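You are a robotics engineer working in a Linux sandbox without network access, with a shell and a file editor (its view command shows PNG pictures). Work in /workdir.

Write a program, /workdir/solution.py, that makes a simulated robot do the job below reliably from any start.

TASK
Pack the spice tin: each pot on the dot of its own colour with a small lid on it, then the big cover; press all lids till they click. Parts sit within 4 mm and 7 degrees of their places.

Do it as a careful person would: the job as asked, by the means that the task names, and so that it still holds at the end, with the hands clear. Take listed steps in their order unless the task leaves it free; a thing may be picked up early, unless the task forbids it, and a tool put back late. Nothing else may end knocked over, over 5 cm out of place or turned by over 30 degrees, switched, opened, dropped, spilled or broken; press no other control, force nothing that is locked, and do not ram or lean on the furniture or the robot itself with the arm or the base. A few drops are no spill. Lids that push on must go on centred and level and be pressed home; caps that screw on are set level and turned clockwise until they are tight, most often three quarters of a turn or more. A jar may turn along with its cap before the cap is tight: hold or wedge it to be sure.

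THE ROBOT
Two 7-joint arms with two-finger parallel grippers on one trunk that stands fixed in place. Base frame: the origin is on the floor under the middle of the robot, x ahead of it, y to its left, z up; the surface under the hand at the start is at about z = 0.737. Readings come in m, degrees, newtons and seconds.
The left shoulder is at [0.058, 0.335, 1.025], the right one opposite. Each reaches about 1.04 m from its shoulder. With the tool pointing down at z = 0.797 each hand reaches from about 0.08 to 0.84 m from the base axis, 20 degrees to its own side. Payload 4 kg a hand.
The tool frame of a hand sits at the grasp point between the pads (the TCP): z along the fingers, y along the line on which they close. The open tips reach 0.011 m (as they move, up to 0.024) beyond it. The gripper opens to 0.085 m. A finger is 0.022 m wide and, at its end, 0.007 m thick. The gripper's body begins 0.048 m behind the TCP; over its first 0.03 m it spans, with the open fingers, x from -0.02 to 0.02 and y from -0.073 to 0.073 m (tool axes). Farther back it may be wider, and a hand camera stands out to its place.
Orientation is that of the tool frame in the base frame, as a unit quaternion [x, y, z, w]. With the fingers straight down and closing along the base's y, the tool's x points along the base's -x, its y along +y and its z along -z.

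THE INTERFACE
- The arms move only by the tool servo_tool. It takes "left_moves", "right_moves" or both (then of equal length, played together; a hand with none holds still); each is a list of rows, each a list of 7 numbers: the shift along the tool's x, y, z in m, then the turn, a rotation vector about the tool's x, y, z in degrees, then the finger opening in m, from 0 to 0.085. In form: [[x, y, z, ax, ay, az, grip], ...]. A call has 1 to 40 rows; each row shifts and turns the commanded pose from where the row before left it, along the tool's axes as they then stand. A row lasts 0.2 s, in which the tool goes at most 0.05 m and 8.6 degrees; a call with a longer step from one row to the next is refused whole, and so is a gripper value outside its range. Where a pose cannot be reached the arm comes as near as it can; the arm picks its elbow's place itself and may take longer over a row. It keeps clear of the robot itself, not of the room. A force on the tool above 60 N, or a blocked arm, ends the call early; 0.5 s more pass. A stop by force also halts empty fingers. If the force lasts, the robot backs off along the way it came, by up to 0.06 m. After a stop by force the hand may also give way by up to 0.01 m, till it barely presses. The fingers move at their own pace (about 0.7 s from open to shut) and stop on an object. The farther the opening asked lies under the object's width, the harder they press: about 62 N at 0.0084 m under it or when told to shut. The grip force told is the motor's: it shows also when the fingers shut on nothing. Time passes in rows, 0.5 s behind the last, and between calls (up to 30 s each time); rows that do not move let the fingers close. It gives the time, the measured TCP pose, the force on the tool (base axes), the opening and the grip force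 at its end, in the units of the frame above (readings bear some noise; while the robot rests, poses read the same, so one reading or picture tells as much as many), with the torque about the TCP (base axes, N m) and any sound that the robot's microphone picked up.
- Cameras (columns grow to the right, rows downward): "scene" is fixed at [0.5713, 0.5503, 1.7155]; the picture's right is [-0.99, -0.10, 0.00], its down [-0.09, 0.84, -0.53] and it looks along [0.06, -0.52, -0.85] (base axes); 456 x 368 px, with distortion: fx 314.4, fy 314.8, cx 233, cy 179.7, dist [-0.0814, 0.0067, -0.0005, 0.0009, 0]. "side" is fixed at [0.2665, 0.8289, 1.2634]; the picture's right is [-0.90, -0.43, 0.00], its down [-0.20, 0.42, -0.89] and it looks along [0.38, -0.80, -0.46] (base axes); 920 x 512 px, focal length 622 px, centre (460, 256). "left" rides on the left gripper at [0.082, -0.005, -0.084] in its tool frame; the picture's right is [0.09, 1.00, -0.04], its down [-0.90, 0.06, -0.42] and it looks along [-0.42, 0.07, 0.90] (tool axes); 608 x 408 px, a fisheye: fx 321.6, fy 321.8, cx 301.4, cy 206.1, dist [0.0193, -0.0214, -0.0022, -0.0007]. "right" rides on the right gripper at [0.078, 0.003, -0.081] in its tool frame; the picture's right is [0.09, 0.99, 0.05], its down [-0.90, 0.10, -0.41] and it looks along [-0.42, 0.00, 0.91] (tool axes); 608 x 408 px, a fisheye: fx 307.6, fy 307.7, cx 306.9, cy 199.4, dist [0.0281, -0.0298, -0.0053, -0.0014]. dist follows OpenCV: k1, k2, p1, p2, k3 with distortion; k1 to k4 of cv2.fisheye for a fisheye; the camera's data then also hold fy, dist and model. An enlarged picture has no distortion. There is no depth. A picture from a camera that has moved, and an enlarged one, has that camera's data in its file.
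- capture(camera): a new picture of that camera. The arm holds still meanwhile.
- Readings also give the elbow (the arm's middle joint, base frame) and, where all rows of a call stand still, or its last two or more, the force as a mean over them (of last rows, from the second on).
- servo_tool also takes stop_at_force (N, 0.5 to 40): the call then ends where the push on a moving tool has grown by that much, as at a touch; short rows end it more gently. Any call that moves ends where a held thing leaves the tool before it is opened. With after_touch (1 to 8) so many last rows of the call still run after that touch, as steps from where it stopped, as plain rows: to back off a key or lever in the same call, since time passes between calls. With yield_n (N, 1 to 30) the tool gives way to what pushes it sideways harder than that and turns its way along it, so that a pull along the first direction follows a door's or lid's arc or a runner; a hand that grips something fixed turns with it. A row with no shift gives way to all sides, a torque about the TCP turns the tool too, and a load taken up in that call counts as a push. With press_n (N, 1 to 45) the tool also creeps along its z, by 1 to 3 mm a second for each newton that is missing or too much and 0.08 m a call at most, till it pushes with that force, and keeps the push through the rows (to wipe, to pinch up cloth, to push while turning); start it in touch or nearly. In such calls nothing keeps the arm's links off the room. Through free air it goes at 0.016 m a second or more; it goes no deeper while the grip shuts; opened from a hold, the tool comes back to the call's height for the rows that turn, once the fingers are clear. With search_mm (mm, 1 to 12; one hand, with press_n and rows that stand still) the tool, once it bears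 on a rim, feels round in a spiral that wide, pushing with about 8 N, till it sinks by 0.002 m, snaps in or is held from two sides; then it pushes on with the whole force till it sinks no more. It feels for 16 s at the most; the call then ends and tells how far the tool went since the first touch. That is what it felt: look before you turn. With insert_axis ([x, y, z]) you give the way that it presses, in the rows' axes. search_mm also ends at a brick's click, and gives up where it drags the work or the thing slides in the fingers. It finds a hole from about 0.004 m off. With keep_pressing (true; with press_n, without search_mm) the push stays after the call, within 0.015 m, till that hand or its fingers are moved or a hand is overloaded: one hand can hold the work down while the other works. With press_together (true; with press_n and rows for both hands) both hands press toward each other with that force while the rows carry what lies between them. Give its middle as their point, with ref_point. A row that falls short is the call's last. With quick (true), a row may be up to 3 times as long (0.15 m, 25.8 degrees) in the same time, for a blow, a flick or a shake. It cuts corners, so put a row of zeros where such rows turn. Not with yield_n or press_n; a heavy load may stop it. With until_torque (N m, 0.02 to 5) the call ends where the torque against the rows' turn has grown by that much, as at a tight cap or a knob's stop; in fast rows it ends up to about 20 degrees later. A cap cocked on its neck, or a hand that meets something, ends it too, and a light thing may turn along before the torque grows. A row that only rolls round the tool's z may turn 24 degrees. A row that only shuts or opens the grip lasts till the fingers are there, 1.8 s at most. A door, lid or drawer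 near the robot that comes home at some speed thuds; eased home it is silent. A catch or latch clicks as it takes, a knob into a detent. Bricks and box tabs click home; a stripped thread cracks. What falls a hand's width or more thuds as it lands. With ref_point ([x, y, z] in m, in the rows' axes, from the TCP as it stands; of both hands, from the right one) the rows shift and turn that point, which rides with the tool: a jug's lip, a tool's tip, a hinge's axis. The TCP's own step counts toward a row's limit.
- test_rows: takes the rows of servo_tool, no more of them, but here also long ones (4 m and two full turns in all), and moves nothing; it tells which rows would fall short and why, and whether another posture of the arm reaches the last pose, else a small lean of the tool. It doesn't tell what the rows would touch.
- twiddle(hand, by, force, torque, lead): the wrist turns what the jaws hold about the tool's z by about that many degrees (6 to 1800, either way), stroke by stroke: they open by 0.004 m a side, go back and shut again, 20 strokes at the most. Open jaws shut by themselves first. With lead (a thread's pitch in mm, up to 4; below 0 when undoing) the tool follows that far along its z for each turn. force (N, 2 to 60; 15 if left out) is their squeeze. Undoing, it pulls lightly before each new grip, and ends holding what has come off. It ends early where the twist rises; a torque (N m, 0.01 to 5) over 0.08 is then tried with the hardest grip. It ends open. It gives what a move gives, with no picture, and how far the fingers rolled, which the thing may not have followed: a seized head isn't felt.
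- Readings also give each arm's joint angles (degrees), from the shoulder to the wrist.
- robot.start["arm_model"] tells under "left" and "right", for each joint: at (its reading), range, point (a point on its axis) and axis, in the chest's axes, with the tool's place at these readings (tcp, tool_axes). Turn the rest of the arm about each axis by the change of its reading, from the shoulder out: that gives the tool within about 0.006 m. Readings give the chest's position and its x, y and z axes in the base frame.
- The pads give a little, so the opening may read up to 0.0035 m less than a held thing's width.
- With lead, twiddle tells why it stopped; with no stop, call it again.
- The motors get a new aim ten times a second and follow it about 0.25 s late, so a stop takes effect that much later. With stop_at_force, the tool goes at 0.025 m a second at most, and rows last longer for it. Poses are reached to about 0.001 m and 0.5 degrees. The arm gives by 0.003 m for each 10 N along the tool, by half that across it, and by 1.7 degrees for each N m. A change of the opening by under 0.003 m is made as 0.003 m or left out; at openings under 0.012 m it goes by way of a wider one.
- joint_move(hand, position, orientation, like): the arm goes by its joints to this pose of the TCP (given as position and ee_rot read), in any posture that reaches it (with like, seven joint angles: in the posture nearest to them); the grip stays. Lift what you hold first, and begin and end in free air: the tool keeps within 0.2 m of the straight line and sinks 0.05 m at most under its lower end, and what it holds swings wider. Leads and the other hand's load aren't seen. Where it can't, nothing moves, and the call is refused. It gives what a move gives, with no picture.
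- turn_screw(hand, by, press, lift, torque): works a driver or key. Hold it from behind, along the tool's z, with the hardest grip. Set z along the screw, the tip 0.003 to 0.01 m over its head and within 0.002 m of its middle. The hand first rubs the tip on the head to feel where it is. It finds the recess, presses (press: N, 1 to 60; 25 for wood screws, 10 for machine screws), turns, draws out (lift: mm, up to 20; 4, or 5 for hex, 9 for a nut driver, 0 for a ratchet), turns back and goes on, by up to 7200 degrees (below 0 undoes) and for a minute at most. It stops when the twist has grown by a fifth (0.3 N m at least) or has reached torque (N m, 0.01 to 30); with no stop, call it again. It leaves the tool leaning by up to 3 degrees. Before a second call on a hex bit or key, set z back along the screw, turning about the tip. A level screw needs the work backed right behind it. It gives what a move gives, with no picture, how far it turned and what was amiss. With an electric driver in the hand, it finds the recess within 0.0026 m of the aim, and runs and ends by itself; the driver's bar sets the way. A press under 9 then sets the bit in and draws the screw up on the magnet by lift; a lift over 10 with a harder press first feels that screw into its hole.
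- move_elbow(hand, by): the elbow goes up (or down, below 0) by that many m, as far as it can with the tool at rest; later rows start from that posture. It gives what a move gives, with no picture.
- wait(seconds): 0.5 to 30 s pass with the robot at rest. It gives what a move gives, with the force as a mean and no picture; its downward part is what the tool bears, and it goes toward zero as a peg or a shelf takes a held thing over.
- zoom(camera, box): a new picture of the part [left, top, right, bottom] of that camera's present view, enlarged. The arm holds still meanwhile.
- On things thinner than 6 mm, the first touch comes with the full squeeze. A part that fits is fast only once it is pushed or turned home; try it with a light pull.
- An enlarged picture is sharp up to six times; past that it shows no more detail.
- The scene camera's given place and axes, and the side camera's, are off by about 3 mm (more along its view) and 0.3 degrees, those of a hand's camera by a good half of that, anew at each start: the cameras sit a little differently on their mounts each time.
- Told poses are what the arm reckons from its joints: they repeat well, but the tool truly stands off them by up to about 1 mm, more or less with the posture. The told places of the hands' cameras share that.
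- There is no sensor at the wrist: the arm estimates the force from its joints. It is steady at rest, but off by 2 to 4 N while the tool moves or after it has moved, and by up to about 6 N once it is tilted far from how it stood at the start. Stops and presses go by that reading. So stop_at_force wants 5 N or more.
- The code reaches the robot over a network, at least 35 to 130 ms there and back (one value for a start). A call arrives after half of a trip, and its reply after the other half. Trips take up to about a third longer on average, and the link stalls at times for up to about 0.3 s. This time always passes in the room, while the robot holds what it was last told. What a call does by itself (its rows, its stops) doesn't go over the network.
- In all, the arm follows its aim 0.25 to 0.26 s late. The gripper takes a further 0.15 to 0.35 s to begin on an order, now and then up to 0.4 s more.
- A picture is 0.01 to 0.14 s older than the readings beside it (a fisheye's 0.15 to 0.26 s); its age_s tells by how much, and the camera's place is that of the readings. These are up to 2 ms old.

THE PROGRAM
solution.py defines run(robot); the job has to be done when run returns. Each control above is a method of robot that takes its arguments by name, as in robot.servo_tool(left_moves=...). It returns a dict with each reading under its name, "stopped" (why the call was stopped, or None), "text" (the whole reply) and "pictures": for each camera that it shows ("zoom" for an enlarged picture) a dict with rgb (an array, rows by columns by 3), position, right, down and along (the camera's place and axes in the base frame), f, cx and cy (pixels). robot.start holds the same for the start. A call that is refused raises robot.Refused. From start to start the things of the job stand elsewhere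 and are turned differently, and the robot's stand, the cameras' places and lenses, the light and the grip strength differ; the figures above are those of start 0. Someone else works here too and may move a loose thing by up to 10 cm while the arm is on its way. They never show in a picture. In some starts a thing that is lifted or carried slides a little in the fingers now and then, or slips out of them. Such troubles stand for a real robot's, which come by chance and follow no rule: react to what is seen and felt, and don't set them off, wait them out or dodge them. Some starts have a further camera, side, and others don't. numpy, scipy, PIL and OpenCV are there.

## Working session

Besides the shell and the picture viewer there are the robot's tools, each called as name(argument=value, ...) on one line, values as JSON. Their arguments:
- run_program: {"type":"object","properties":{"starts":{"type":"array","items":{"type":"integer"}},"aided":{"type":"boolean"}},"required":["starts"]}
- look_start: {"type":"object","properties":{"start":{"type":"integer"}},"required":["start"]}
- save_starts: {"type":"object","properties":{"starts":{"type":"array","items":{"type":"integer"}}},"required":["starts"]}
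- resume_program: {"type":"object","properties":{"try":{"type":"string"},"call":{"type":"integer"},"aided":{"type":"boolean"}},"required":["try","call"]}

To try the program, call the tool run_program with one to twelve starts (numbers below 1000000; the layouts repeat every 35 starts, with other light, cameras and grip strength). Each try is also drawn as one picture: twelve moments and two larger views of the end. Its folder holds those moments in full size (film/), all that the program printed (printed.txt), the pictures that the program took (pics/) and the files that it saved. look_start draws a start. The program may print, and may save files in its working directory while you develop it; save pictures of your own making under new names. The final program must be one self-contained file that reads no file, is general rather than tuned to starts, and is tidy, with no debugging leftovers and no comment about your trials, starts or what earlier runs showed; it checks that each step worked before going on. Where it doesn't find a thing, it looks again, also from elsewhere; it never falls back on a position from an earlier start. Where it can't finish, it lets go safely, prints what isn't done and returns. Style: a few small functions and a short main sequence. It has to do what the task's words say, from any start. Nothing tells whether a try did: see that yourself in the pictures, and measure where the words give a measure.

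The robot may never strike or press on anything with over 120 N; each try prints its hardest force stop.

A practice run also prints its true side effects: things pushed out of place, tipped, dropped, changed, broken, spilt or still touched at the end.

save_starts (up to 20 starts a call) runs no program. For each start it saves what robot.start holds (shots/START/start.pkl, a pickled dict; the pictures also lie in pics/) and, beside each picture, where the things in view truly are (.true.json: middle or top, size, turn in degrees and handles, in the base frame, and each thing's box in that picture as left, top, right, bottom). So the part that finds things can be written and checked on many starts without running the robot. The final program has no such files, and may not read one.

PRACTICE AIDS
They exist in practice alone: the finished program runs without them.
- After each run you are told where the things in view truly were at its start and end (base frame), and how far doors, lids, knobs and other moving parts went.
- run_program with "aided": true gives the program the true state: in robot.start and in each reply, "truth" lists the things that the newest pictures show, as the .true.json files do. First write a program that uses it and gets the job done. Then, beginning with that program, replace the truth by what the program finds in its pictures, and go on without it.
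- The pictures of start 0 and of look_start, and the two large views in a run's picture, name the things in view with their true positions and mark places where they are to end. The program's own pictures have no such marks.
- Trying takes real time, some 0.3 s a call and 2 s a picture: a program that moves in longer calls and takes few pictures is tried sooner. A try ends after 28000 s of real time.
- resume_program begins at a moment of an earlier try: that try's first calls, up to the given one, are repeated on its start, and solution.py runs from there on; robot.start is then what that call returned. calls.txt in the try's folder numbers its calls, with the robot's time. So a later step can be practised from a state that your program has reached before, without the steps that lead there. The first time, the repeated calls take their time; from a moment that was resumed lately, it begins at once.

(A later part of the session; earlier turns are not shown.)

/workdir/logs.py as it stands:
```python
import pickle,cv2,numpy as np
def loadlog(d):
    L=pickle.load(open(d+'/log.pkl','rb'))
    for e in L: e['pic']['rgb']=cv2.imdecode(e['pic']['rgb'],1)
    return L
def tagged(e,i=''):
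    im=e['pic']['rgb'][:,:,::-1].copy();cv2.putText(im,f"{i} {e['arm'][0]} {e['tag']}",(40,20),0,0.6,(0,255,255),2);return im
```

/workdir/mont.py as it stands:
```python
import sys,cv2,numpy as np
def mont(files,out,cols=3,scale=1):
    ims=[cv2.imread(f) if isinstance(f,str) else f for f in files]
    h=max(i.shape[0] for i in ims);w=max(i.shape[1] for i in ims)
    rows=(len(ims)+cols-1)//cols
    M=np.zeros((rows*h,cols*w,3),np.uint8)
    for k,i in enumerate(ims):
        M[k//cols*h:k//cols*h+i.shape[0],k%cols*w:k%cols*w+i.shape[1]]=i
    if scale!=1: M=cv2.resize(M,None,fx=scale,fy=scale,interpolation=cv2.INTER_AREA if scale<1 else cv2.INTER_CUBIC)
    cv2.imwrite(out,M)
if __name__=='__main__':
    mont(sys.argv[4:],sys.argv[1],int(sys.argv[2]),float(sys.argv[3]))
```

```bash
cd /workdir && sed -n '/===== 0/,/===== 3/p' runs/007_start61/printed.txt | cut -c1-230
```

```text
===== 0 turmeric pot
l over t=48.5 tip=[0.4487 0.2183 0.8327] tilt=12 err=[ 0.1  0.8 -0.3] 0.2 F=[0.5, -0.7, 0.8] w=0.0363 J=[  3  22 -16 123  15  24 -14] []
l close t=50.1 tip=[0.4869 0.2058 0.7647] tilt=12 err=[-0.  -0.2 -0.3] 0.2 F=[-1.0, -0.4, -0.1] w=0.0363 J=[  9  35  -9 119  19  15 -17] []
l down t=51.0 tip=[0.4865 0.2065 0.7421] tilt=12 err=[-0.4  0.5 -0.3] 0.4 F=[0.1, 0.0, 0.8] w=0.0363 J=[ 11  38  -7 120  20  11 -18] []
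l grip t=53.2 tip=[0.4864 0.2054 0.7422] tilt=12 err=[-0.4 -0.7 -0.1] 0.2 F=[-0.5, 0.0, 0.1] w=0.0127 J=[ 11  38  -7 120  20  11 -18] []
  INHAND [-0.3 -0.5 10.8] tilt 0 w 0.0127 [0.486, 0.205, 0.743]
l lift t=54.3 tip=[0.4866 0.2052 0.8176] tilt=12 err=[-0.3 -0.9 -0.4] 0.4 F=[0.8, 0.0, -1.0] w=0.0127 J=[  6  28 -14 116  16  25 -15] []
l carry t=55.7 tip=[0.601  0.2188 0.8176] tilt=12 err=[ 0.5  0.1 -0.4] 0.1 F=[-1.0, -0.5, 0.2] w=0.0127 J=[  3  38 -13  96  14  35 -11] []
  INHAND [-0.   0.2 11.4] tilt 0 w 0.0127 [0.601, 0.219, 0.818]
l close t=57.2 tip=[0.6638 0.2044 0.7939] tilt=12 err=[-0.2 -0.6 -0.1] 0.1 F=[1.3, 0.2, -0.2] w=0.0127 J=[  5  47 -12  82  14  40 -10] []
  INHAND [ 0.   0.6 11.1] tilt 0 w 0.0127 [0.664, 0.205, 0.795]
l press5 t=58.9 tip=[0.6638 0.2046 0.7795] tilt=12 err=[-0.2 -0.4 20.5] 0.1 F=[0.3, 0.0, 1.7] w=0.0127 J=[  5  48 -12  83  14  38 -10] ['stopped in row 1 (left hand): the force on the tool changed by as much as was asked; the c']
  DEPTH 16.6
l press12 t=60.3 tip=[0.6646 0.2043 0.7789] tilt=12 err=[ 0.7 -0.2 -0.6] 0.4 F=[-0.9, 0.5, 11.5] w=0.0127 J=[  5  48 -12  83  14  38 -10] []
  PRESS f=12 lean=10 tilt=12 d=0.62 Fz=11.5 Fr=-1.0 Ft=0.3 dr=0.8 dz=-0.6 False
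  DEPTH 16.0
l press20 t=61.7 tip=[0.6651 0.2041 0.7788] tilt=12 err=[ 0.8 -0.3 -0.6] 0.6 F=[-3.6, 1.3, 21.1] w=0.0127 J=[  5  48 -12  84  14  37 -10] []
  PRESS f=20 lean=10 tilt=12 d=0.62 Fz=21.1 Fr=-3.8 Ft=0.5 dr=0.5 dz=-0.2 False
  DEPTH 15.8
l press30 t=63.1 tip=[0.6659 0.2041 0.7787] tilt=12 err=[ 1.1 -0.2 -0.5] 1.0 F=[-4.8, 1.8, 29.9] w=0.0127 J=[  5  48 -12  84  14  36 -10] []
  PRESS f=30 lean=10 tilt=12 d=0.62 Fz=29.9 Fr=-5.1 Ft=0.7 dr=0.7 dz=-0.1 False
  DEPTH 15.8
l press45 t=64.6 tip=[0.6677 0.204  0.7774] tilt=12 err=[ 2.1 -0.3 -1.8] 1.6 F=[-5.2, 0.7, 43.7] w=0.0127 J=[  5  48 -11  85  15  34 -10] ['heard: snap']
  PRESS f=45 lean=10 tilt=12 d=0.62 Fz=43.7 Fr=-5.2 Ft=-0.4 dr=1.8 dz=-1.3 True
  DEPTH 14.4
  SNAP 45
l lift pot t=65.7 tip=[0.6606 0.206  0.7981] tilt=12 err=[ -6.5   1.9 -34.9] 1.2 F=[0.6, -0.7, 0.3] w=0.0127 J=[  5  47 -12  81  13  42  -9] []
l lift pot t=66.8 tip=[0.664  0.2046 0.8688] tilt=12 err=[-0.1 -0.3  0.8] 0.4 F=[-0.1, 0.2, 0.3] w=0.0127 J=[  4  41 -13  78  12  50  -8] []
  INHAND [ 0.9  0.6 11.2] tilt 0 w 0.0127 [0.665, 0.205, 0.87]
  POT [0.665, 0.205, 0.846] 0
l carry pot t=69.7 tip=[ 0.6018 -0.0607  0.8677] tilt=12 err=[ 0.4  0.2 -0.3] 0.4 F=[2.2, 0.1, -1.0] w=0.0127 J=[ 28  48 -17  65  16  57  -9] []
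  INHAND [ 0.4 -0.1 11.3] tilt 0 w 0.0127 [0.602, -0.061, 0.869]
l over seat t=71.2 tip=[ 0.6824 -0.1194  0.8671] tilt=12 err=[ 0.6  0.3 -0.9] 0.2 F=[-0.4, -0.3, -0.3] w=0.0127 J=[ 33  67 -16  24  15  78  -3] []
  INHAND [ 0.3  0.7 11.9] tilt 0 w 0.0127 [0.683, -0.119, 0.868]
l seat t=76.1 tip=[ 0.6832 -0.1193  0.7776] tilt=12 err=[ 1.4  0.4 14.6] 0.4 F=[-0.3, 0.3, 1.4] w=0.0127 J=[ 32  70 -15  34  15  65  -5] ['stopped in row 3 (left hand): the force on the tool changed by as much as was asked; the c'
l grip t=78.3 tip=[ 0.6818 -0.1199  0.7777] tilt=12 err=[-1.4 -0.6  0.1] 0.0 F=[0.1, 0.4, 0.9] w=0.0285 J=[ 32  70 -15  34  15  65  -5] []
l  t=80.6 tip=[ 0.6251 -0.0803  0.8533] tilt=12 err=[-0.2 -1.5  0.3] 0.5 F=[0.5, -0.4, 0.6] w=0.0285 J=[ 29  53 -16  56  14  60  -7] []
  SEATED [ 1.  1. 22.] 0 [0.682, -0.12, 0.764]
===== 1 chilli pot
l over t=83.5 tip=[0.7634 0.2672 0.8323] tilt=23 err=[ 0.3 -0.6 -0.6] 0.2 F=[1.1, -0.5, 0.5] w=0.0363 J=[ 1 48 -8 73 10 36 -6] []
l close t=84.8 tip=[0.8021 0.264  0.7706] tilt=23 err=[ 1.1 -1.   1.6] 0.1 F=[0.2, 0.4, 1.3] w=0.0363 J=[ 1 58 -9 65 12 35 -7] []
l down t=85.8 tip=[0.8014 0.2641 0.7456] tilt=23 err=[ 0.5 -0.9 -0.8] 0.1 F=[-0.5, 0.3, 0.2] w=0.0363 J=[ 1 60 -8 66 12 32 -7] []
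l grip t=87.9 tip=[0.8002 0.2655 0.7461] tilt=23 err=[-0.9  0.8 -0.1] 0.2 F=[0.5, -1.1, 1.2] w=0.0133 J=[ 1 60 -8 66 12 32 -7] []
  INHAND [ 0.8  0.6 10.9] tilt 0 w 0.0133 [0.801, 0.266, 0.747]
l lift t=89.1 tip=[0.8004 0.2648 0.8178] tilt=23 err=[-0.5 -0.2 -0.1] 0.2 F=[0.8, -1.0, -1.4] w=0.0133 J=[ 0 54 -9 64 11 40 -6] []
l carry t=91.1 tip=[0.5289 0.2164 0.8179] tilt=23 err=[-0.1  0.4 -0.1] 0.3 F=[1.6, -0.4, -0.7] w=0.0133 J=[ 10  28  -5 121  14   8 -13] []
  INHAND [ 1.2 -0.2 11.1] tilt 0 w 0.0133 [0.53, 0.216, 0.818]
l close t=92.5 tip=[0.5904 0.1997 0.7936] tilt=23 err=[ 0.5 -0.5 -0.4] 0.4 F=[0.6, -1.2, 0.2] w=0.0133 J=[ 10  36  -5 111  14  10 -12] []
  INHAND [ 0.5  0.4 11.4] tilt 0 w 0.0133 [0.591, 0.2, 0.794]
l press5 t=94.1 tip=[0.5905 0.2009 0.7794] tilt=23 err=[ 0.6  0.7 20.4] 0.4 F=[0.2, -0.8, -0.5] w=0.0133 J=[ 10  38  -4 111  14   8 -12] ['stopped in row 1 (left hand): the force on the tool changed by as much as was asked; the c'
  DEPTH 16.8
l press12 t=95.6 tip=[0.5907 0.2005 0.7791] tilt=23 err=[-0.1 -0.4 -0.4] 0.7 F=[-0.2, 0.1, 13.1] w=0.0133 J=[ 11  38  -3 112  14   7 -12] []
  PRESS f=12 lean=20 tilt=23 d=0.55 Fz=13.1 Fr=-0.2 Ft=0.0 dr=0.3 dz=-0.3 False
  DEPTH 16.5
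l press20 t=97.0 tip=[0.5908 0.2004 0.779 ] tilt=23 err=[-0.2 -0.4 -0.4] 1.0 F=[-0.1, 0.2, 20.5] w=0.0133 J=[ 11  38  -3 112  14   6 -12] []
  PRESS f=20 lean=20 tilt=23 d=0.55 Fz=20.5 Fr=-0.1 Ft=0.2 dr=0.1 dz=-0.0 False
  DEPTH 16.4
l press30 t=98.4 tip=[0.5909 0.2003 0.7791] tilt=23 err=[-0.3 -0.3 -0.3] 1.5 F=[-1.0, -0.2, 30.6] w=0.0133 J=[ 12  38  -2 113  14   4 -12] []
  PRESS f=30 lean=20 tilt=23 d=0.55 Fz=30.6 Fr=-0.9 Ft=-0.4 dr=0.2 dz=0.1 False
  DEPTH 16.5
l press45 t=99.8 tip=[0.5911 0.2004 0.778 ] tilt=23 err=[-0.5  0.  -1.5] 2.2 F=[0.3, 1.0, 46.7] w=0.0133 J=[ 12  38  -1 115  14   2 -12] ['heard: snap']
  PRESS f=45 lean=20 tilt=23 d=0.55 Fz=46.7 Fr=0.0 Ft=1.0 dr=0.2 dz=-1.2 True
  DEPTH 15.4
  SNAP 45
l lift pot t=101.5 tip=[0.5793 0.2033 0.7999] tilt=23 err=[-11.1   2.7 -32.9] 1.6 F=[0.7, -0.5, -1.0] w=0.0133 J=[ 10  35  -5 111  13  14 -12] []
l lift pot t=103.3 tip=[0.5904 0.2001 0.8671] tilt=23 err=[ 0.8 -0.2 -0.8] 0.4 F=[-0.1, -0.1, -0.5] w=0.0133 J=[  6  28 -10 106  11  24  -9] []
  INHAND [ 0.6  0.1 10.9] tilt 1 w 0.0133 [0.591, 0.2, 0.868]
  POT [0.591, 0.2, 0.844] 1
l carry pot t=106.2 tip=[ 0.6008 -0.0607  0.8672] tilt=23 err=[-0.5  0.3 -0.8] 0.5 F=[-0.4, 0.4, -0.6] w=0.0133 J=[ 28  42 -13  81  14  36 -10] []
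  INHAND [ 1.1  0.5 11.8] tilt 0 w 0.0133 [0.602, -0.061, 0.869]
l over seat t=108.0 tip=[ 0.7325 -0.1492  0.8665] tilt=23 err=[-0.7 -1.  -1.4] 0.2 F=[-0.1, -0.9, -0.3] w=0.0133 J=[ 33  67 -12  26  13  64  -3] []
  INHAND [ 0.3  0.4 12.5] tilt 0 w 0.0133 [0.733, -0.149, 0.868]
l seat t=113.0 tip=[ 0.7335 -0.1482  0.7779] tilt=23 err=[ 0.1  0.  14.9] 0.4 F=[1.8, -0.5, 0.4] w=0.0133 J=[ 32  70 -11  35  13  52  -4] ['stopped in row 3 (left hand): the force on the tool changed by as much as was asked; the c
l grip t=114.4 tip=[ 0.7325 -0.1477  0.7777] tilt=23 err=[-0.8  0.4 -0.1] 0.5 F=[0.6, 0.2, 0.5] w=0.0279 J=[ 32  71 -12  34  13  53  -4] []
l  t=116.3 tip=[ 0.6257 -0.0779  0.8535] tilt=23 err=[0.2 0.9 0.5] 0.3 F=[1.3, -0.1, -0.9] w=0.0279 J=[ 29  46 -12  75  13  37  -9] []
  SEATED [-1.2  0.9 22. ] 0 [0.682, -0.12, 0.764]
===== 2 coriander pot
l park t=120.6 tip=[0.3619 0.3798 0.9705] tilt=0 err=[ 2.  -0.1  0.5] 0.3 F=[-0.5, -0.4, -0.4] w=0.0279 J=[ -7   4   3 113   0  64   2] []
r over t=123.2 tip=[ 0.5296 -0.2825  0.8332] tilt=5 err=[ 0.4 -0.9  0.2] 0.2 F=[-0.5, -1.5, -0.6] w=0.0363 J=[ -4  32 -14 102  11  42  -9] []
r close t=124.7 tip=[ 0.5692 -0.2771  0.7688] tilt=5 err=[ 0.2 -0.  -0.2] 0.2 F=[-0.2, -2.2, 0.3] w=0.0363 J=[ -1  42 -11  98  13  36 -10] []
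r down t=125.7 tip=[ 0.569  -0.2775  0.7465] tilt=5 err=[-0.  -0.4  0.1] 0.2 F=[0.0, -0.1, 0.2] w=0.0363 J=[ -1  45 -10  98  14  33 -10] []
r grip t=127.3 tip=[ 0.5688 -0.2771  0.7473] tilt=5 err=[-0.2  0.1  0.8] 0.1 F=[0.8, 0.3, 1.8] w=0.0127 J=[ -1  44 -10  98  14  33 -10] []
  INHAND [0.3 1.  9.7] tilt 0 w 0.0127 [0.569, -0.276, 0.747]
r lift t=129.2 tip=[ 0.5699 -0.2769  0.8175] tilt=5 err=[ 0.9  0.2 -0.5] 0.2 F=[0.1, -0.4, -0.8] w=0.0127 J=[ -2  38 -12  95  11  43  -9] []
r carry t=132.4 tip=[ 0.4211 -0.0598  0.7553] tilt=5 err=[1.2 0.2 0.3] 0.2 F=[0.0, -0.9, -1.2] w=0.0127 J=[ 26  40 -16 110  22  28 -19] []
  INHAND [ 0.4  0.8 10.7] tilt 0 w 0.0127 [0.421, -0.059, 0.755]
r set t=133.9 tip=[ 0.4202 -0.0602  0.7431] tilt=5 err=[ 0.3 -0.2 10.1] 0.2 F=[0.1, -0.4, 0.9] w=0.0127 J=[ 26  41 -15 110  22  26 -20] ['stopped in row 1 (right hand): the force on the tool changed by as much as was asked; the ']
r grip t=135.6 tip=[ 0.4202 -0.0602  0.7431] tilt=5 err=[0. 0. 0.] 0.1 F=[0.2, -0.5, 0.0] w=0.0363 J=[ 26  41 -15 110  22  26 -20] []
r  t=137.6 tip=[ 0.4197 -0.0598  0.8325] tilt=5 err=[-0.4  0.2 -0.5] 0.2 F=[-0.9, 0.4, -1.4] w=0.0363 J=[ 22  31 -21 107  17  40 -15] []
r park t=140.1 tip=[ 0.3599 -0.3804  0.9685] tilt=0 err=[-0.1 -0.5 -1.5] 0.4 F=[-0.3, 1.1, -0.8] w=0.0363 J=[-16   4  -6 114   0  63   1] []
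l over t=143.7 tip=[ 0.3936 -0.0297  0.8349] tilt=17 err=[0.7 0.8 1.9] 0.4 F=[1.5, 0.4, 0.6] w=0.036 J=[ 36  29 -15 112  17  24 -15] []
l close t=145.2 tip=[ 0.4197 -0.0592  0.7663] tilt=17 err=[-0.2 -0.1  1.3] 0.3 F=[-0.3, -0.9, 0.7] w=0.036 J=[ 40  40 -10 108  20  17 -18] []
l down t=146.2 tip=[ 0.4198 -0.0592  0.7437] tilt=17 err=[-0.2 -0.1  1.3] 0.2 F=[-0.4, 0.2, -0.1] w=0.036 J=[ 42  42  -8 108  20  14 -18] []
l grip t=148.3 tip=[ 0.4198 -0.0591  0.7436] tilt=17 err=[-0.1  0.   0.8] 0.2 F=[-0.5, -0.1, -0.2] w=0.0127 J=[ 42  42  -8 108  20  14 -18] []
  INHAND [0.1 0.2 9.4] tilt 0 w 0.0127 [0.42, -0.059, 0.743]
l lift t=149.5 tip=[ 0.42   -0.059   0.8188] tilt=17 err=[-0.1 -0.1  0.8] 0.4 F=[1.5, 0.1, -1.1] w=0.0127 J=[ 38  34 -13 105  18  25 -15] []
l carry t=151.3 tip=[0.4859 0.1604 0.8177] tilt=17 err=[ 0.  -0.1 -0.3] 0.1 F=[1.8, -0.7, -0.2] w=0.0127 J=[ 15  27  -9 119  13  17 -12] []
  INHAND [-0.1  0.6  9.3] tilt 0 w 0.0127 [0.486, 0.161, 0.817]
  MOVED {'name': 'coriander pot', 'centre': [0.546, 0.136, 0.755], 'size': [0.053, 0.053, 0.038], 'yaw': 44.0, 'tilt': 0, 'foot_top_z': [0.736, 0.774]} {'name': 'coriander pot', 'centre': [0.531, 0.138, 0.755], 'size': [0.053, 0.0
l close t=152.7 tip=[0.5315 0.1366 0.7943] tilt=17 err=[ 0.4 -1.3  0.3] 0.2 F=[-0.2, -1.6, 0.8] w=0.0127 J=[ 16  34  -8 111  14  18 -12] []
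  INHAND [-0.6  0.2  9.7] tilt 0 w 0.0127 [0.531, 0.137, 0.793]
l press5 t=154.3 tip=[0.5317 0.1371 0.781 ] tilt=17 err=[ 0.6 -0.8 22. ] 0.2 F=[0.6, -0.2, 0.6] w=0.0127 J=[ 17  36  -7 111  14  16 -12] ['stopped in row 1 (left hand): the force on the tool changed by as much as was asked; the c'
  DEPTH 16.7
l press12 t=155.8 tip=[0.5312 0.1374 0.7809] tilt=17 err=[-0.7  0.4 -0.2] 0.6 F=[1.4, -0.3, 12.5] w=0.0127 J=[ 17  36  -7 112  14  15 -12] []
  PRESS f=12 lean=28 tilt=17 d=0.51 Fz=12.5 Fr=1.4 Ft=0.3 dr=-0.5 dz=-0.2 False
  DEPTH 16.5
l press20 t=157.2 tip=[0.531  0.1376 0.7807] tilt=17 err=[-1.   0.6 -0.3] 1.1 F=[3.2, -0.6, 19.9] w=0.0127 J=[ 17  36  -6 113  14  14 -12] []
  PRESS f=20 lean=28 tilt=17 d=0.51 Fz=19.9 Fr=3.2 Ft=0.7 dr=-0.3 dz=-0.1 False
  DEPTH 16.4
l press30 t=158.6 tip=[0.5309 0.1375 0.7803] tilt=17 err=[-1.1  0.4 -0.7] 1.6 F=[1.7, -0.6, 32.5] w=0.0127 J=[ 18  36  -6 114  14  12 -13] []
  PRESS f=30 lean=28 tilt=17 d=0.51 Fz=32.5 Fr=1.8 Ft=0.1 dr=-0.0 dz=-0.4 False
  DEPTH 16.0
l press45 t=160.0 tip=[0.5309 0.1375 0.7779] tilt=17 err=[-1.4  0.6 -3.1] 2.7 F=[5.7, -1.4, 44.7] w=0.0127 J=[ 19  36  -4 116  15   9 -13] ['heard: snap']
  PRESS f=45 lean=28 tilt=17 d=0.51 Fz=44.7 Fr=5.8 Ft=0.9 dr=-0.0 dz=-2.4 True
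  DEPTH 13.5
  SNAP 45
l lift pot t=161.0 tip=[0.516  0.144  0.8007] tilt=17 err=[-14.2   6.1 -32.2] 1.8 F=[0.9, -0.3, -0.9] w=0.0127 J=[ 16  33  -8 112  13  21 -11] []
l lift pot t=162.1 tip=[0.5311 0.1379 0.869 ] tilt=17 err=[ 0.1 -0.2  1. ] 0.3 F=[0.5, -0.9, -1.0] w=0.0127 J=[ 14  27 -12 106  10  32  -9] []
  INHAND [ 0.8  0.5 11. ] tilt 1 w 0.0127 [0.532, 0.138, 0.869]
  POT [0.531, 0.138, 0.846] 1
l carry pot t=164.2 tip=[ 0.6015 -0.0615  0.8681] tilt=17 err=[ 0.1 -0.6  0.1] 0.2 F=[1.1, 0.5, -1.1] w=0.0127 J=[ 29  45 -13  72  13  48  -8] []
  INHAND [ 0.1  0.7 10.9] tilt 0 w 0.0127 [0.602, -0.061, 0.869]
l over seat t=166.2 tip=[ 0.7329 -0.0897  0.8684] tilt=17 err=[-0.1 -0.4  0.4] 0.3 F=[0.9, -0.1, -1.0] w=0.0127 J=[ 30  67 -12  25  11  72  -2] []
  INHAND [ 0.3 -0.2 11.6] tilt 0 w 0.0127 [0.733, -0.09, 0.869]
l seat t=171.2 tip=[ 0.7341 -0.0899  0.7781] tilt=17 err=[ 1.  -0.6 15.1] 0.5 F=[-0.7, 1.6, 0.1] w=0.0127 J=[ 29  70 -11  34  12  59  -3] ['stopped in row 3 (left hand): the force on the tool changed by as much as was asked; the c
l grip t=172.4 tip=[ 0.733  -0.0895  0.7778] tilt=17 err=[-0.9  0.4 -0.3] 0.6 F=[0.8, 0.5, 0.4] w=0.0285 J=[ 29  70 -11  34  12  60  -3] []
l  t=174.2 tip=[ 0.6253 -0.078   0.8528] tilt=17 err=[-0.2  0.5 -0.2] 0.3 F=[2.0, 0.1, -1.3] w=0.0285 J=[ 30  50 -12  64  12  50  -7] []
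  SEATED [-0.1  0.3 22. ] 0 [0.683, -0.12, 0.764]
===== 3 mustard pot
```

```bash
cd /workdir && ls runs/007_start61 runs/007_start61/film; python3 - <<'E'
from logs import *
L=loadlog('runs/007_start61')
for i,e in enumerate(L[:60]):
    print(i,e['tag'],[(t['name'][:4],t['centre'][:2]) for t in e['truth'] if t['name'] in('lentil pot','cumin pot','salt pot','spice tin') or 'tray' in t['name']])
E
```

```text
runs/007_start61:
calls.txt
film
film.png
log.pkl
pics
printed.txt
solution.py

runs/007_start61/film:
00_0s.png
01_26s.png
02_49s.png
03_71s.png
04_94s.png
05_121s.png
06_151s.png
07_191s.png
08_239s.png
09_296s.png
10_371s.png
11_437s.png
0 survey [('spic', [0.682, -0.12]), ('salt', [0.649, 0.115]), ('cumi', [0.747, 0.07]), ('lent', [0.767, 0.179])]
1 survey [('spic', [0.682, -0.12]), ('salt', [0.649, 0.115]), ('cumi', [0.747, 0.07]), ('lent', [0.767, 0.179])]
2 survey [('spic', [0.682, -0.12]), ('salt', [0.649, 0.115]), ('cumi', [0.747, 0.07]), ('lent', [0.767, 0.179])]
3 survey [('spic', [0.682, -0.12]), ('salt', [0.649, 0.115]), ('cumi', [0.747, 0.07]), ('lent', [0.767, 0.179])]
4 tin [('spic', [0.682, -0.12]), ('salt', [0.649, 0.115]), ('cumi', [0.747, 0.07]), ('lent', [0.767, 0.179])]
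5 tin [('spic', [0.682, -0.12]), ('salt', [0.649, 0.115]), ('cumi', [0.747, 0.07]), ('lent', [0.767, 0.179])]
6 survey [('spic', [0.682, -0.12]), ('salt', [0.649, 0.115]), ('cumi', [0.747, 0.07]), ('lent', [0.767, 0.179])]
7 survey [('spic', [0.682, -0.12]), ('salt', [0.649, 0.115]), ('cumi', [0.747, 0.07]), ('lent', [0.767, 0.179])]
8 survey [('spic', [0.682, -0.12]), ('salt', [0.649, 0.115]), ('cumi', [0.747, 0.07]), ('lent', [0.767, 0.179])]
9 survey [('spic', [0.682, -0.12]), ('salt', [0.649, 0.115]), ('cumi', [0.747, 0.07]), ('lent', [0.767, 0.179])]
10 tin [('spic', [0.682, -0.12]), ('salt', [0.649, 0.115]), ('cumi', [0.747, 0.07]), ('lent', [0.767, 0.179])]
11 tin [('spic', [0.682, -0.12]), ('salt', [0.649, 0.115]), ('cumi', [0.747, 0.07]), ('lent', [0.767, 0.179])]
12 pre pot lid [('spic', [0.682, -0.12]), ('salt', [0.649, 0.115]), ('cumi', [0.747, 0.07]), ('lent', [0.767, 0.179])]
13 close pot lid [('spic', [0.682, -0.12]), ('salt', [0.649, 0.115]), ('cumi', [0.747, 0.07]), ('lent', [0.767, 0.179])]
14 gripped pot lid [('spic', [0.682, -0.12]), ('salt', [0.649, 0.115]), ('cumi', [0.747, 0.07]), ('lent', [0.767, 0.179])]
15 pre pot [('spic', [0.682, -0.12]), ('salt', [0.649, 0.115]), ('cumi', [0.747, 0.07]), ('lent', [0.767, 0.179])]
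16 close pot [('spic', [0.682, -0.12]), ('salt', [0.649, 0.115]), ('cumi', [0.747, 0.07]), ('lent', [0.767, 0.179])]
17 held pot [('spic', [0.682, -0.12]), ('salt', [0.647, 0.116]), ('cumi', [0.746, 0.071]), ('lent', [0.765, 0.179])]
18 pre seat [('spic', [0.682, -0.12]), ('salt', [0.647, 0.116]), ('cumi', [0.746, 0.071]), ('lent', [0.765, 0.179])]
19 over seat [('spic', [0.682, -0.12]), ('salt', [0.647, 0.116]), ('cumi', [0.746, 0.071]), ('lent', [0.765, 0.179])]
20 seated [('spic', [0.682, -0.12]), ('salt', [0.647, 0.116]), ('cumi', [0.746, 0.071]), ('lent', [0.765, 0.179])]
21 pre pot lid [('spic', [0.682, -0.12]), ('salt', [0.647, 0.116]), ('cumi', [0.746, 0.071]), ('lent', [0.765, 0.179])]
22 close pot lid [('spic', [0.682, -0.12]), ('salt', [0.647, 0.116]), ('cumi', [0.746, 0.071]), ('lent', [0.765, 0.179])]
23 gripped pot lid [('spic', [0.682, -0.12]), ('salt', [0.647, 0.116]), ('cumi', [0.746, 0.071]), ('lent', [0.765, 0.18])]
24 pre pot [('spic', [0.682, -0.12]), ('salt', [0.647, 0.116]), ('cumi', [0.746, 0.071]), ('lent', [0.765, 0.18])]
25 close pot [('spic', [0.682, -0.12]), ('salt', [0.647, 0.116]), ('cumi', [0.746, 0.071]), ('lent', [0.765, 0.18])]
26 held pot [('spic', [0.682, -0.12]), ('salt', [0.634, 0.119]), ('cumi', [0.733, 0.075]), ('lent', [0.752, 0.183])]
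27 pre seat [('spic', [0.682, -0.12]), ('salt', [0.634, 0.119]), ('cumi', [0.733, 0.075]), ('lent', [0.752, 0.183])]
28 over seat [('spic', [0.682, -0.12]), ('salt', [0.634, 0.119]), ('cumi', [0.733, 0.075]), ('lent', [0.752, 0.183])]
29 seated [('spic', [0.682, -0.12]), ('salt', [0.634, 0.119]), ('cumi', [0.733, 0.075]), ('lent', [0.752, 0.183])]
30 pre pot lid [('spic', [0.682, -0.12]), ('salt', [0.634, 0.119]), ('cumi', [0.733, 0.075]), ('lent', [0.752, 0.183])]
31 close pot lid [('spic', [0.682, -0.12]), ('salt', [0.634, 0.119]), ('cumi', [0.733, 0.075]), ('lent', [0.752, 0.183])]
32 gripped pot lid [('spic', [0.682, -0.12]), ('salt', [0.634, 0.119]), ('cumi', [0.733, 0.075]), ('lent', [0.752, 0.183])]
33 held lid [('spic', [0.682, -0.12]), ('salt', [0.634, 0.119]), ('cumi', [0.733, 0.075]), ('lent', [0.752, 0.183])]
34 pre pot lid [('spic', [0.682, -0.12]), ('salt', [0.634, 0.119]), ('cumi', [0.733, 0.075]), ('lent', [0.752, 0.183])]
35 close pot lid [('spic', [0.682, -0.12]), ('salt', [0.634, 0.119]), ('cumi', [0.733, 0.075]), ('lent', [0.752, 0.183])]
36 gripped pot lid [('spic', [0.682, -0.12]), ('salt', [0.634, 0.119]), ('cumi', [0.733, 0.075]), ('lent', [0.752, 0.183])]
37 pre pot [('spic', [0.682, -0.12]), ('salt', [0.634, 0.119]), ('cumi', [0.733, 0.075]), ('lent', [0.752, 0.183])]
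38 close pot [('spic', [0.682, -0.12]), ('salt', [0.634, 0.119]), ('cumi', [0.733, 0.075]), ('lent', [0.752, 0.183])]
39 held pot [('spic', [0.682, -0.12]), ('salt', [0.618, 0.125]), ('cumi', [0.716, 0.08]), ('lent', [0.736, 0.189])]
40 pre seat [('spic', [0.682, -0.12]), ('salt', [0.618, 0.125]), ('cumi', [0.716, 0.08]), ('lent', [0.736, 0.189])]
41 over seat [('spic', [0.682, -0.12]), ('salt', [0.618, 0.125]), ('cumi', [0.716, 0.08]), ('lent', [0.736, 0.189])]
42 seated [('spic', [0.683, -0.12]), ('salt', [0.618, 0.125]), ('cumi', [0.716, 0.08]), ('lent', [0.736, 0.189])]
43 pre pot lid [('spic', [0.683, -0.12]), ('salt', [0.618, 0.125]), ('cumi', [0.716, 0.08]), ('lent', [0.736, 0.189])]
44 close pot lid [('spic', [0.683, -0.12]), ('salt', [0.618, 0.125]), ('cumi', [0.716, 0.08]), ('lent', [0.736, 0.189])]
45 gripped pot lid [('spic', [0.683, -0.12]), ('salt', [0.618, 0.125]), ('cumi', [0.716, 0.08]), ('lent', [0.736, 0.189])]
46 held lid [('spic', [0.683, -0.12]), ('salt', [0.618, 0.125]), ('cumi', [0.716, 0.08]), ('lent', [0.736, 0.189])]
47 pre pot lid [('spic', [0.683, -0.12]), ('salt', [0.618, 0.125]), ('cumi', [0.716, 0.08]), ('lent', [0.736, 0.189])]
48 close pot lid [('spic', [0.683, -0.12]), ('salt', [0.618, 0.125]), ('cumi', [0.716, 0.08]), ('lent', [0.736, 0.189])]
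49 gripped pot lid [('spic', [0.683, -0.12]), ('salt', [0.618, 0.125]), ('cumi', [0.716, 0.08]), ('lent', [0.736, 0.189])]
50 pre pot [('spic', [0.683, -0.12]), ('salt', [0.618, 0.125]), ('cumi', [0.716, 0.08]), ('lent', [0.736, 0.189])]
51 close pot [('spic', [0.683, -0.12]), ('salt', [0.618, 0.125]), ('cumi', [0.716, 0.08]), ('lent', [0.736, 0.189])]
52 held pot [('spic', [0.683, -0.12]), ('salt', [0.612, 0.125]), ('cumi', [0.711, 0.081]), ('lent', [0.73, 0.19])]
53 pre seat [('spic', [0.683, -0.12]), ('salt', [0.612, 0.125]), ('cumi', [0.711, 0.081]), ('lent', [0.73, 0.19])]
54 over seat [('spic', [0.683, -0.12]), ('salt', [0.612, 0.125]), ('cumi', [0.711, 0.081]), ('lent', [0.73, 0.19])]
55 seated [('spic', [0.683, -0.12]), ('salt', [0.612, 0.125]), ('cumi', [0.711, 0.081]), ('lent', [0.73, 0.19])]
56 pre pot lid [('spic', [0.683, -0.12]), ('salt', [0.612, 0.125]), ('cumi', [0.711, 0.081]), ('lent', [0.73, 0.19])]
57 close pot lid [('spic', [0.683, -0.12]), ('salt', [0.612, 0.125]), ('cumi', [0.711, 0.081]), ('lent', [0.73, 0.19])]
58 gripped pot lid [('spic', [0.683, -0.12]), ('salt', [0.612, 0.125]), ('cumi', [0.711, 0.081]), ('lent', [0.73, 0.19])]
59 held lid [('spic', [0.683, -0.12]), ('salt', [0.612, 0.125]), ('cumi', [0.711, 0.081]), ('lent', [0.73, 0.19])]
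```

```bash
cd /workdir && python3 - <<'E'
from logs import *
from mont import mont
L=loadlog('runs/007_start61')
mont([tagged(L[i],i) for i in (0,1,2,3,4,5,6,7,8)],'v/a.png',3,1)
L=loadlog('runs/007_start47')
mont([tagged(L[i],i) for i in (12,13,15,16,17,18,19,20,22)],'v/b.png',3,1)
E
```

```text
(no output)
```

View /workdir/v/a.png

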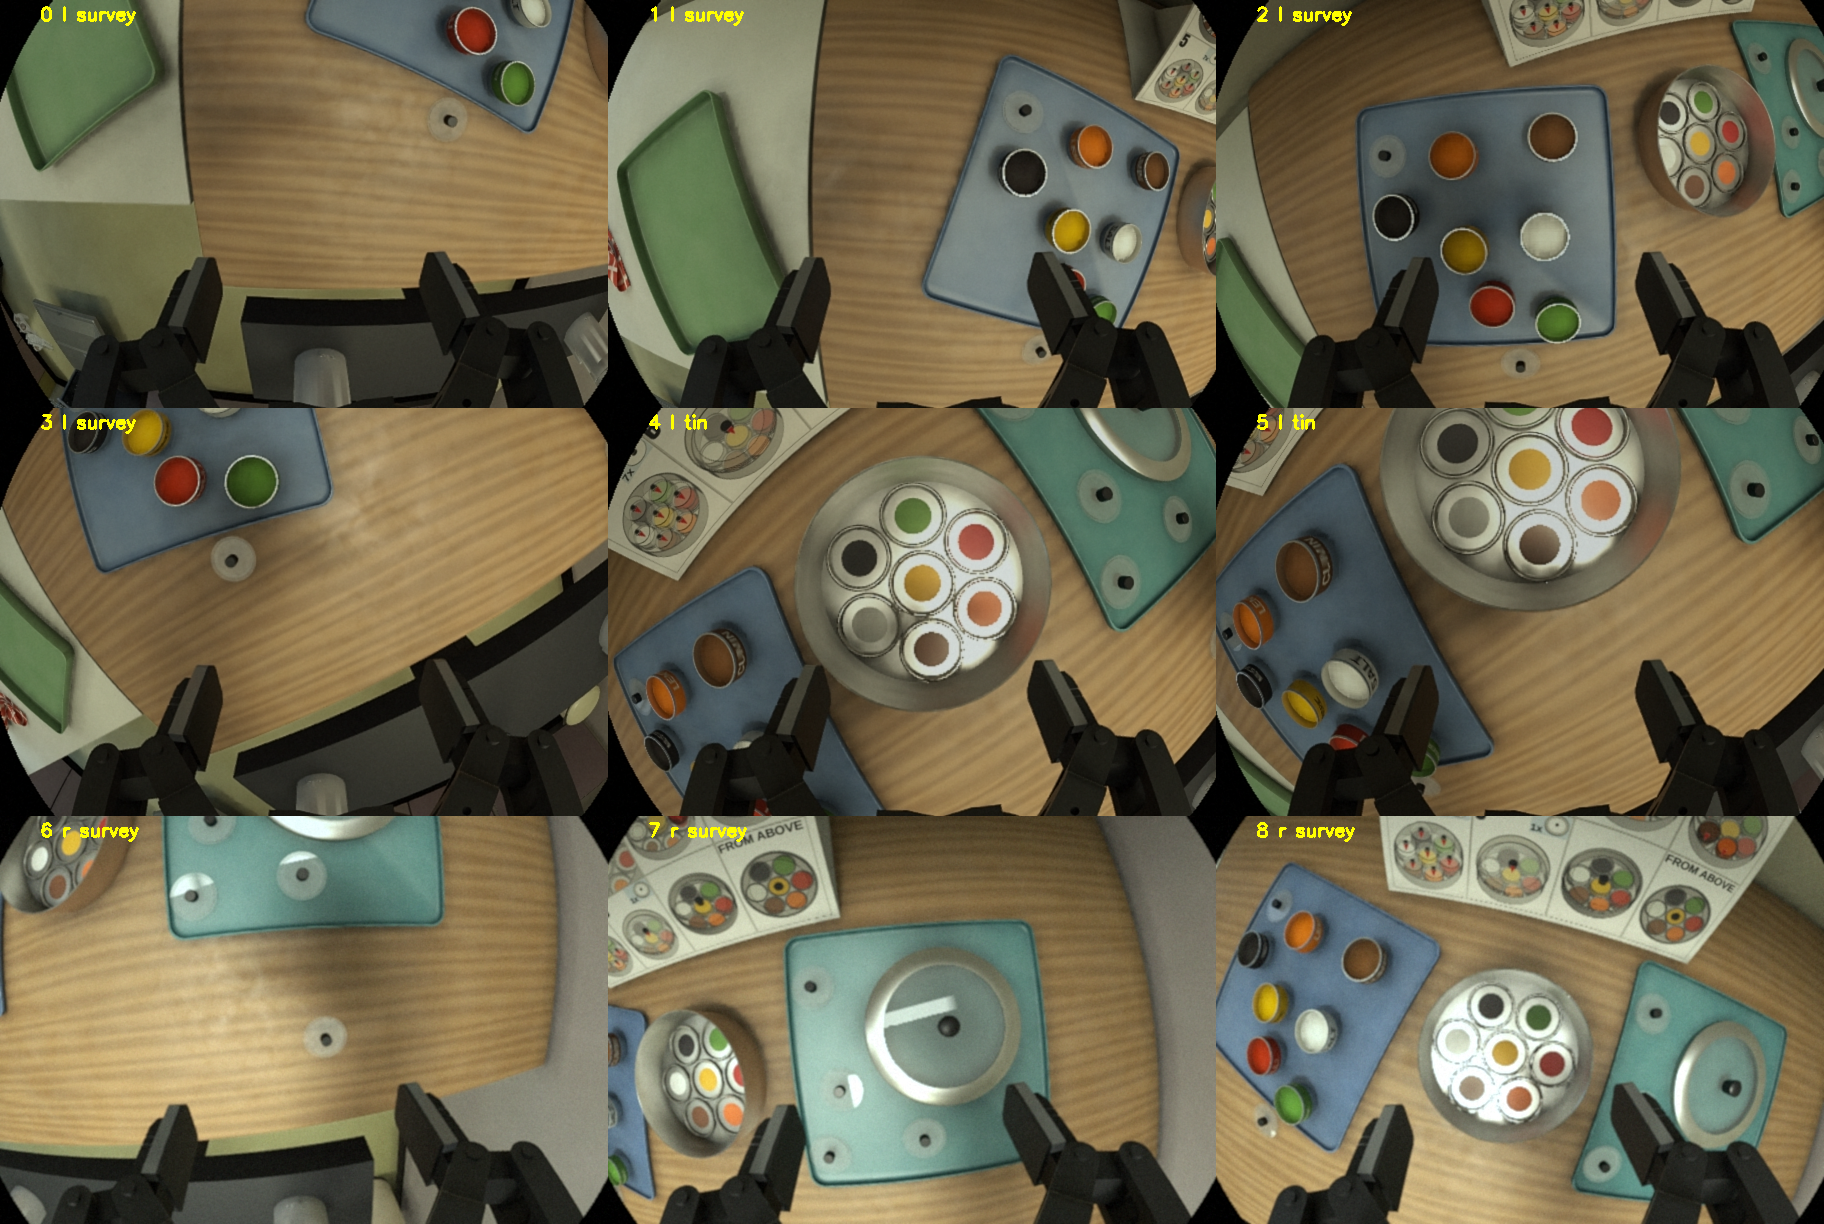

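View /workdir/v/b.png

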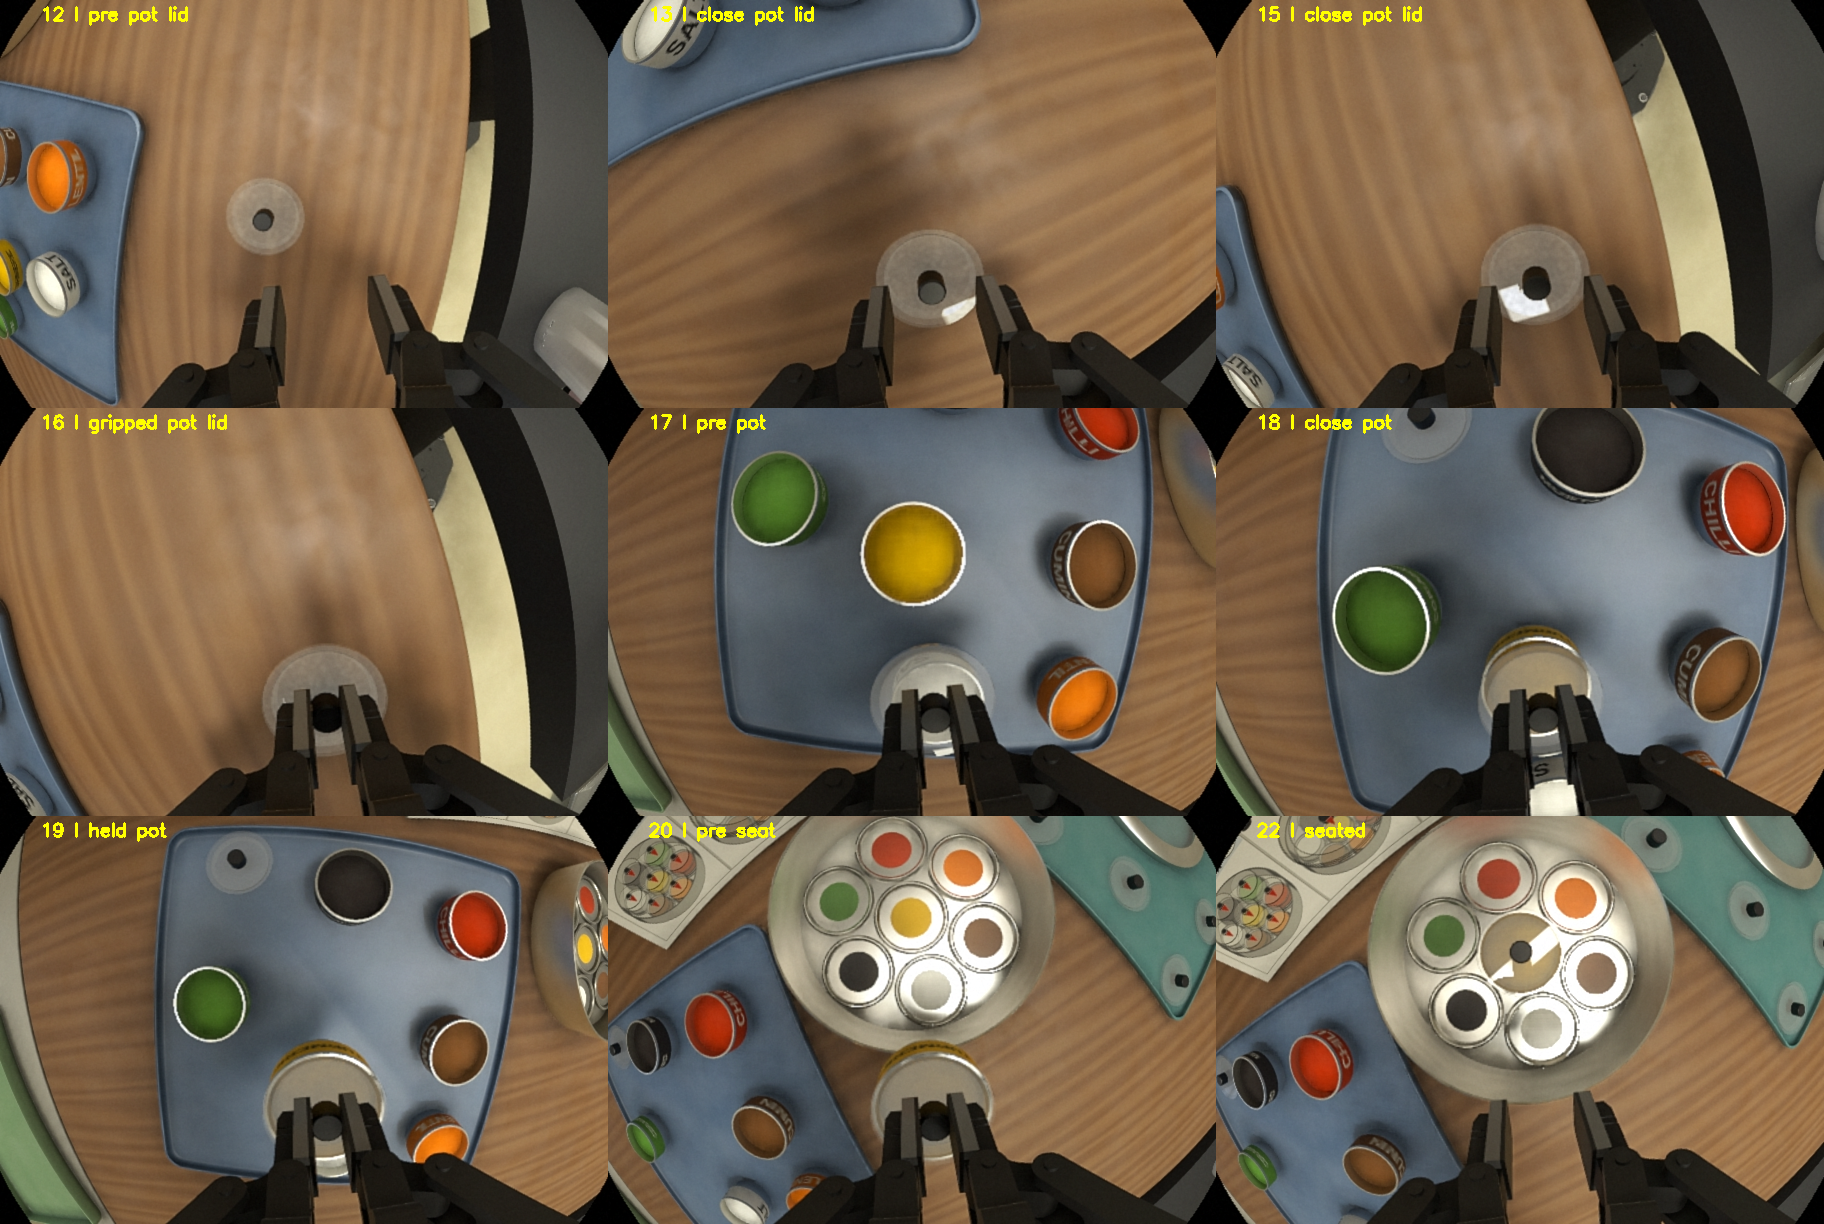

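```bash
cd /workdir && cat > an2.py <<'E'
import re,glob,numpy as np
for f in sorted(glob.glob('runs/00[67]*/printed.txt')):
    seq=[];out=[];last=''
    def flush():
        if len(seq)>1:
            a=np.array([s[1] for s in seq])
            if (np.ptp(a,axis=0)>[2.2,2.2,2.5,1.5]).any(): out.append(' | '.join(f"{t} {v}" for t,v in seq))
    for l in open(f):
        m=re.match(r'\s+INHAND \[(.*?)\] tilt (\S+)',l)
        if m:
            if last=='grip': flush();seq=[]
            seq.append((last,[float(x) for x in m.group(1).split()]+[float(m.group(2))]))
        elif l[:2] in('l ','r '): last=l[2:].split(' t=')[0]
    flush()
    print(f);[print('   ',o) for o in out]
E
python3 an2.py
```

```text
runs/006_start15/printed.txt
    grip [0.5, -0.7, 10.8, 0.0] | carry [0.5, -0.5, 11.0, 0.0] | close [0.4, -0.2, 11.1, 0.0] | lift pot [-0.1, -0.4, 11.9, 2.0] | carry pot [0.2, -1.8, 11.2, 1.0] | over seat [0.7, -0.8, 12.0, 0.0]
runs/006_start20/printed.txt
    grip [0.5, 0.3, 11.9, 0.0] | carry [0.5, 0.2, 11.6, 0.0] | close [0.9, 0.5, 11.8, 0.0] | lift pot [0.8, 0.5, 12.3, 1.0] | carry pot [0.6, 0.3, 12.5, 1.0] | over seat [0.3, 0.2, 12.8, 2.0]
    grip [-0.4, -0.3, 12.0, 0.0] | carry [0.6, 0.4, 11.8, 0.0] | close [-0.3, 0.5, 11.8, 0.0] | lift pot [-0.4, -0.1, 12.8, 1.0] | carry pot [-0.7, 0.8, 12.2, 2.0] | over seat [-0.6, 0.5, 13.0, 1.0]
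runs/006_start9/printed.txt
runs/007_start36/printed.txt
runs/007_start38/printed.txt
    grip [0.5, -0.0, 10.7, 0.0] | carry [0.6, -0.5, 8.2, 0.0] | close [-0.1, 0.4, 8.2, 0.0] | lift pot [0.7, -0.5, 7.8, 0.0] | carry pot [0.8, -0.4, 8.8, 0.0] | over seat [0.6, -0.8, 8.1, 0.0]
runs/007_start41/printed.txt
    grip [0.5, 0.2, 11.7, 7.0] | carry [0.9, -0.4, 12.5, 7.0] | close [0.5, -0.3, 12.8, 7.0] | lift pot [-0.2, -0.5, 9.0, 1.0] | carry pot [-0.2, -0.1, 9.3, 1.0] | over seat [-0.1, 0.8, 9.6, 1.0]
    grip [0.9, 0.2, 12.1, 0.0] | carry [1.0, 0.3, 15.4, 2.0] | close [0.5, 0.1, 14.8, 2.0] | lift pot [0.8, -0.3, 13.1, 1.0] | carry pot [1.1, -0.2, 14.2, 1.0] | over seat [0.5, 0.2, 14.2, 1.0]
runs/007_start43/printed.txt
runs/007_start47/printed.txt
    grip [-0.1, -0.4, 11.8, 0.0] | carry [0.4, -0.5, 11.4, 0.0] | close [-0.9, -0.7, 11.2, 0.0] | lift pot [0.2, -0.9, 12.5, 2.0] | carry pot [-0.2, -0.2, 12.4, 2.0] | over seat [0.3, -0.8, 12.4, 2.0]
runs/007_start49/printed.txt
runs/007_start53/printed.txt
runs/007_start61/printed.txt
    grip [0.0, -0.2, 9.8, 0.0] | carry [0.6, 0.2, 10.8, 0.0] | close [0.6, 0.2, 9.8, 0.0] | lift pot [-0.1, 0.4, 12.8, 3.0] | carry pot [-0.1, 0.4, 12.7, 3.0] | over seat [0.2, 1.0, 13.0, 3.0]
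runs/007_start65/printed.txt
runs/007_start68/printed.txt
    grip [0.7, 0.3, 11.3, 0.0] | carry [1.5, 2.0, 11.9, 0.0] | close [0.7, -0.0, 10.9, 0.0] | lift pot [0.8, 0.3, 11.7, 1.0] | carry pot [0.5, -0.1, 11.9, 1.0] | over seat [0.4, -0.5, 11.2, 1.0]
```

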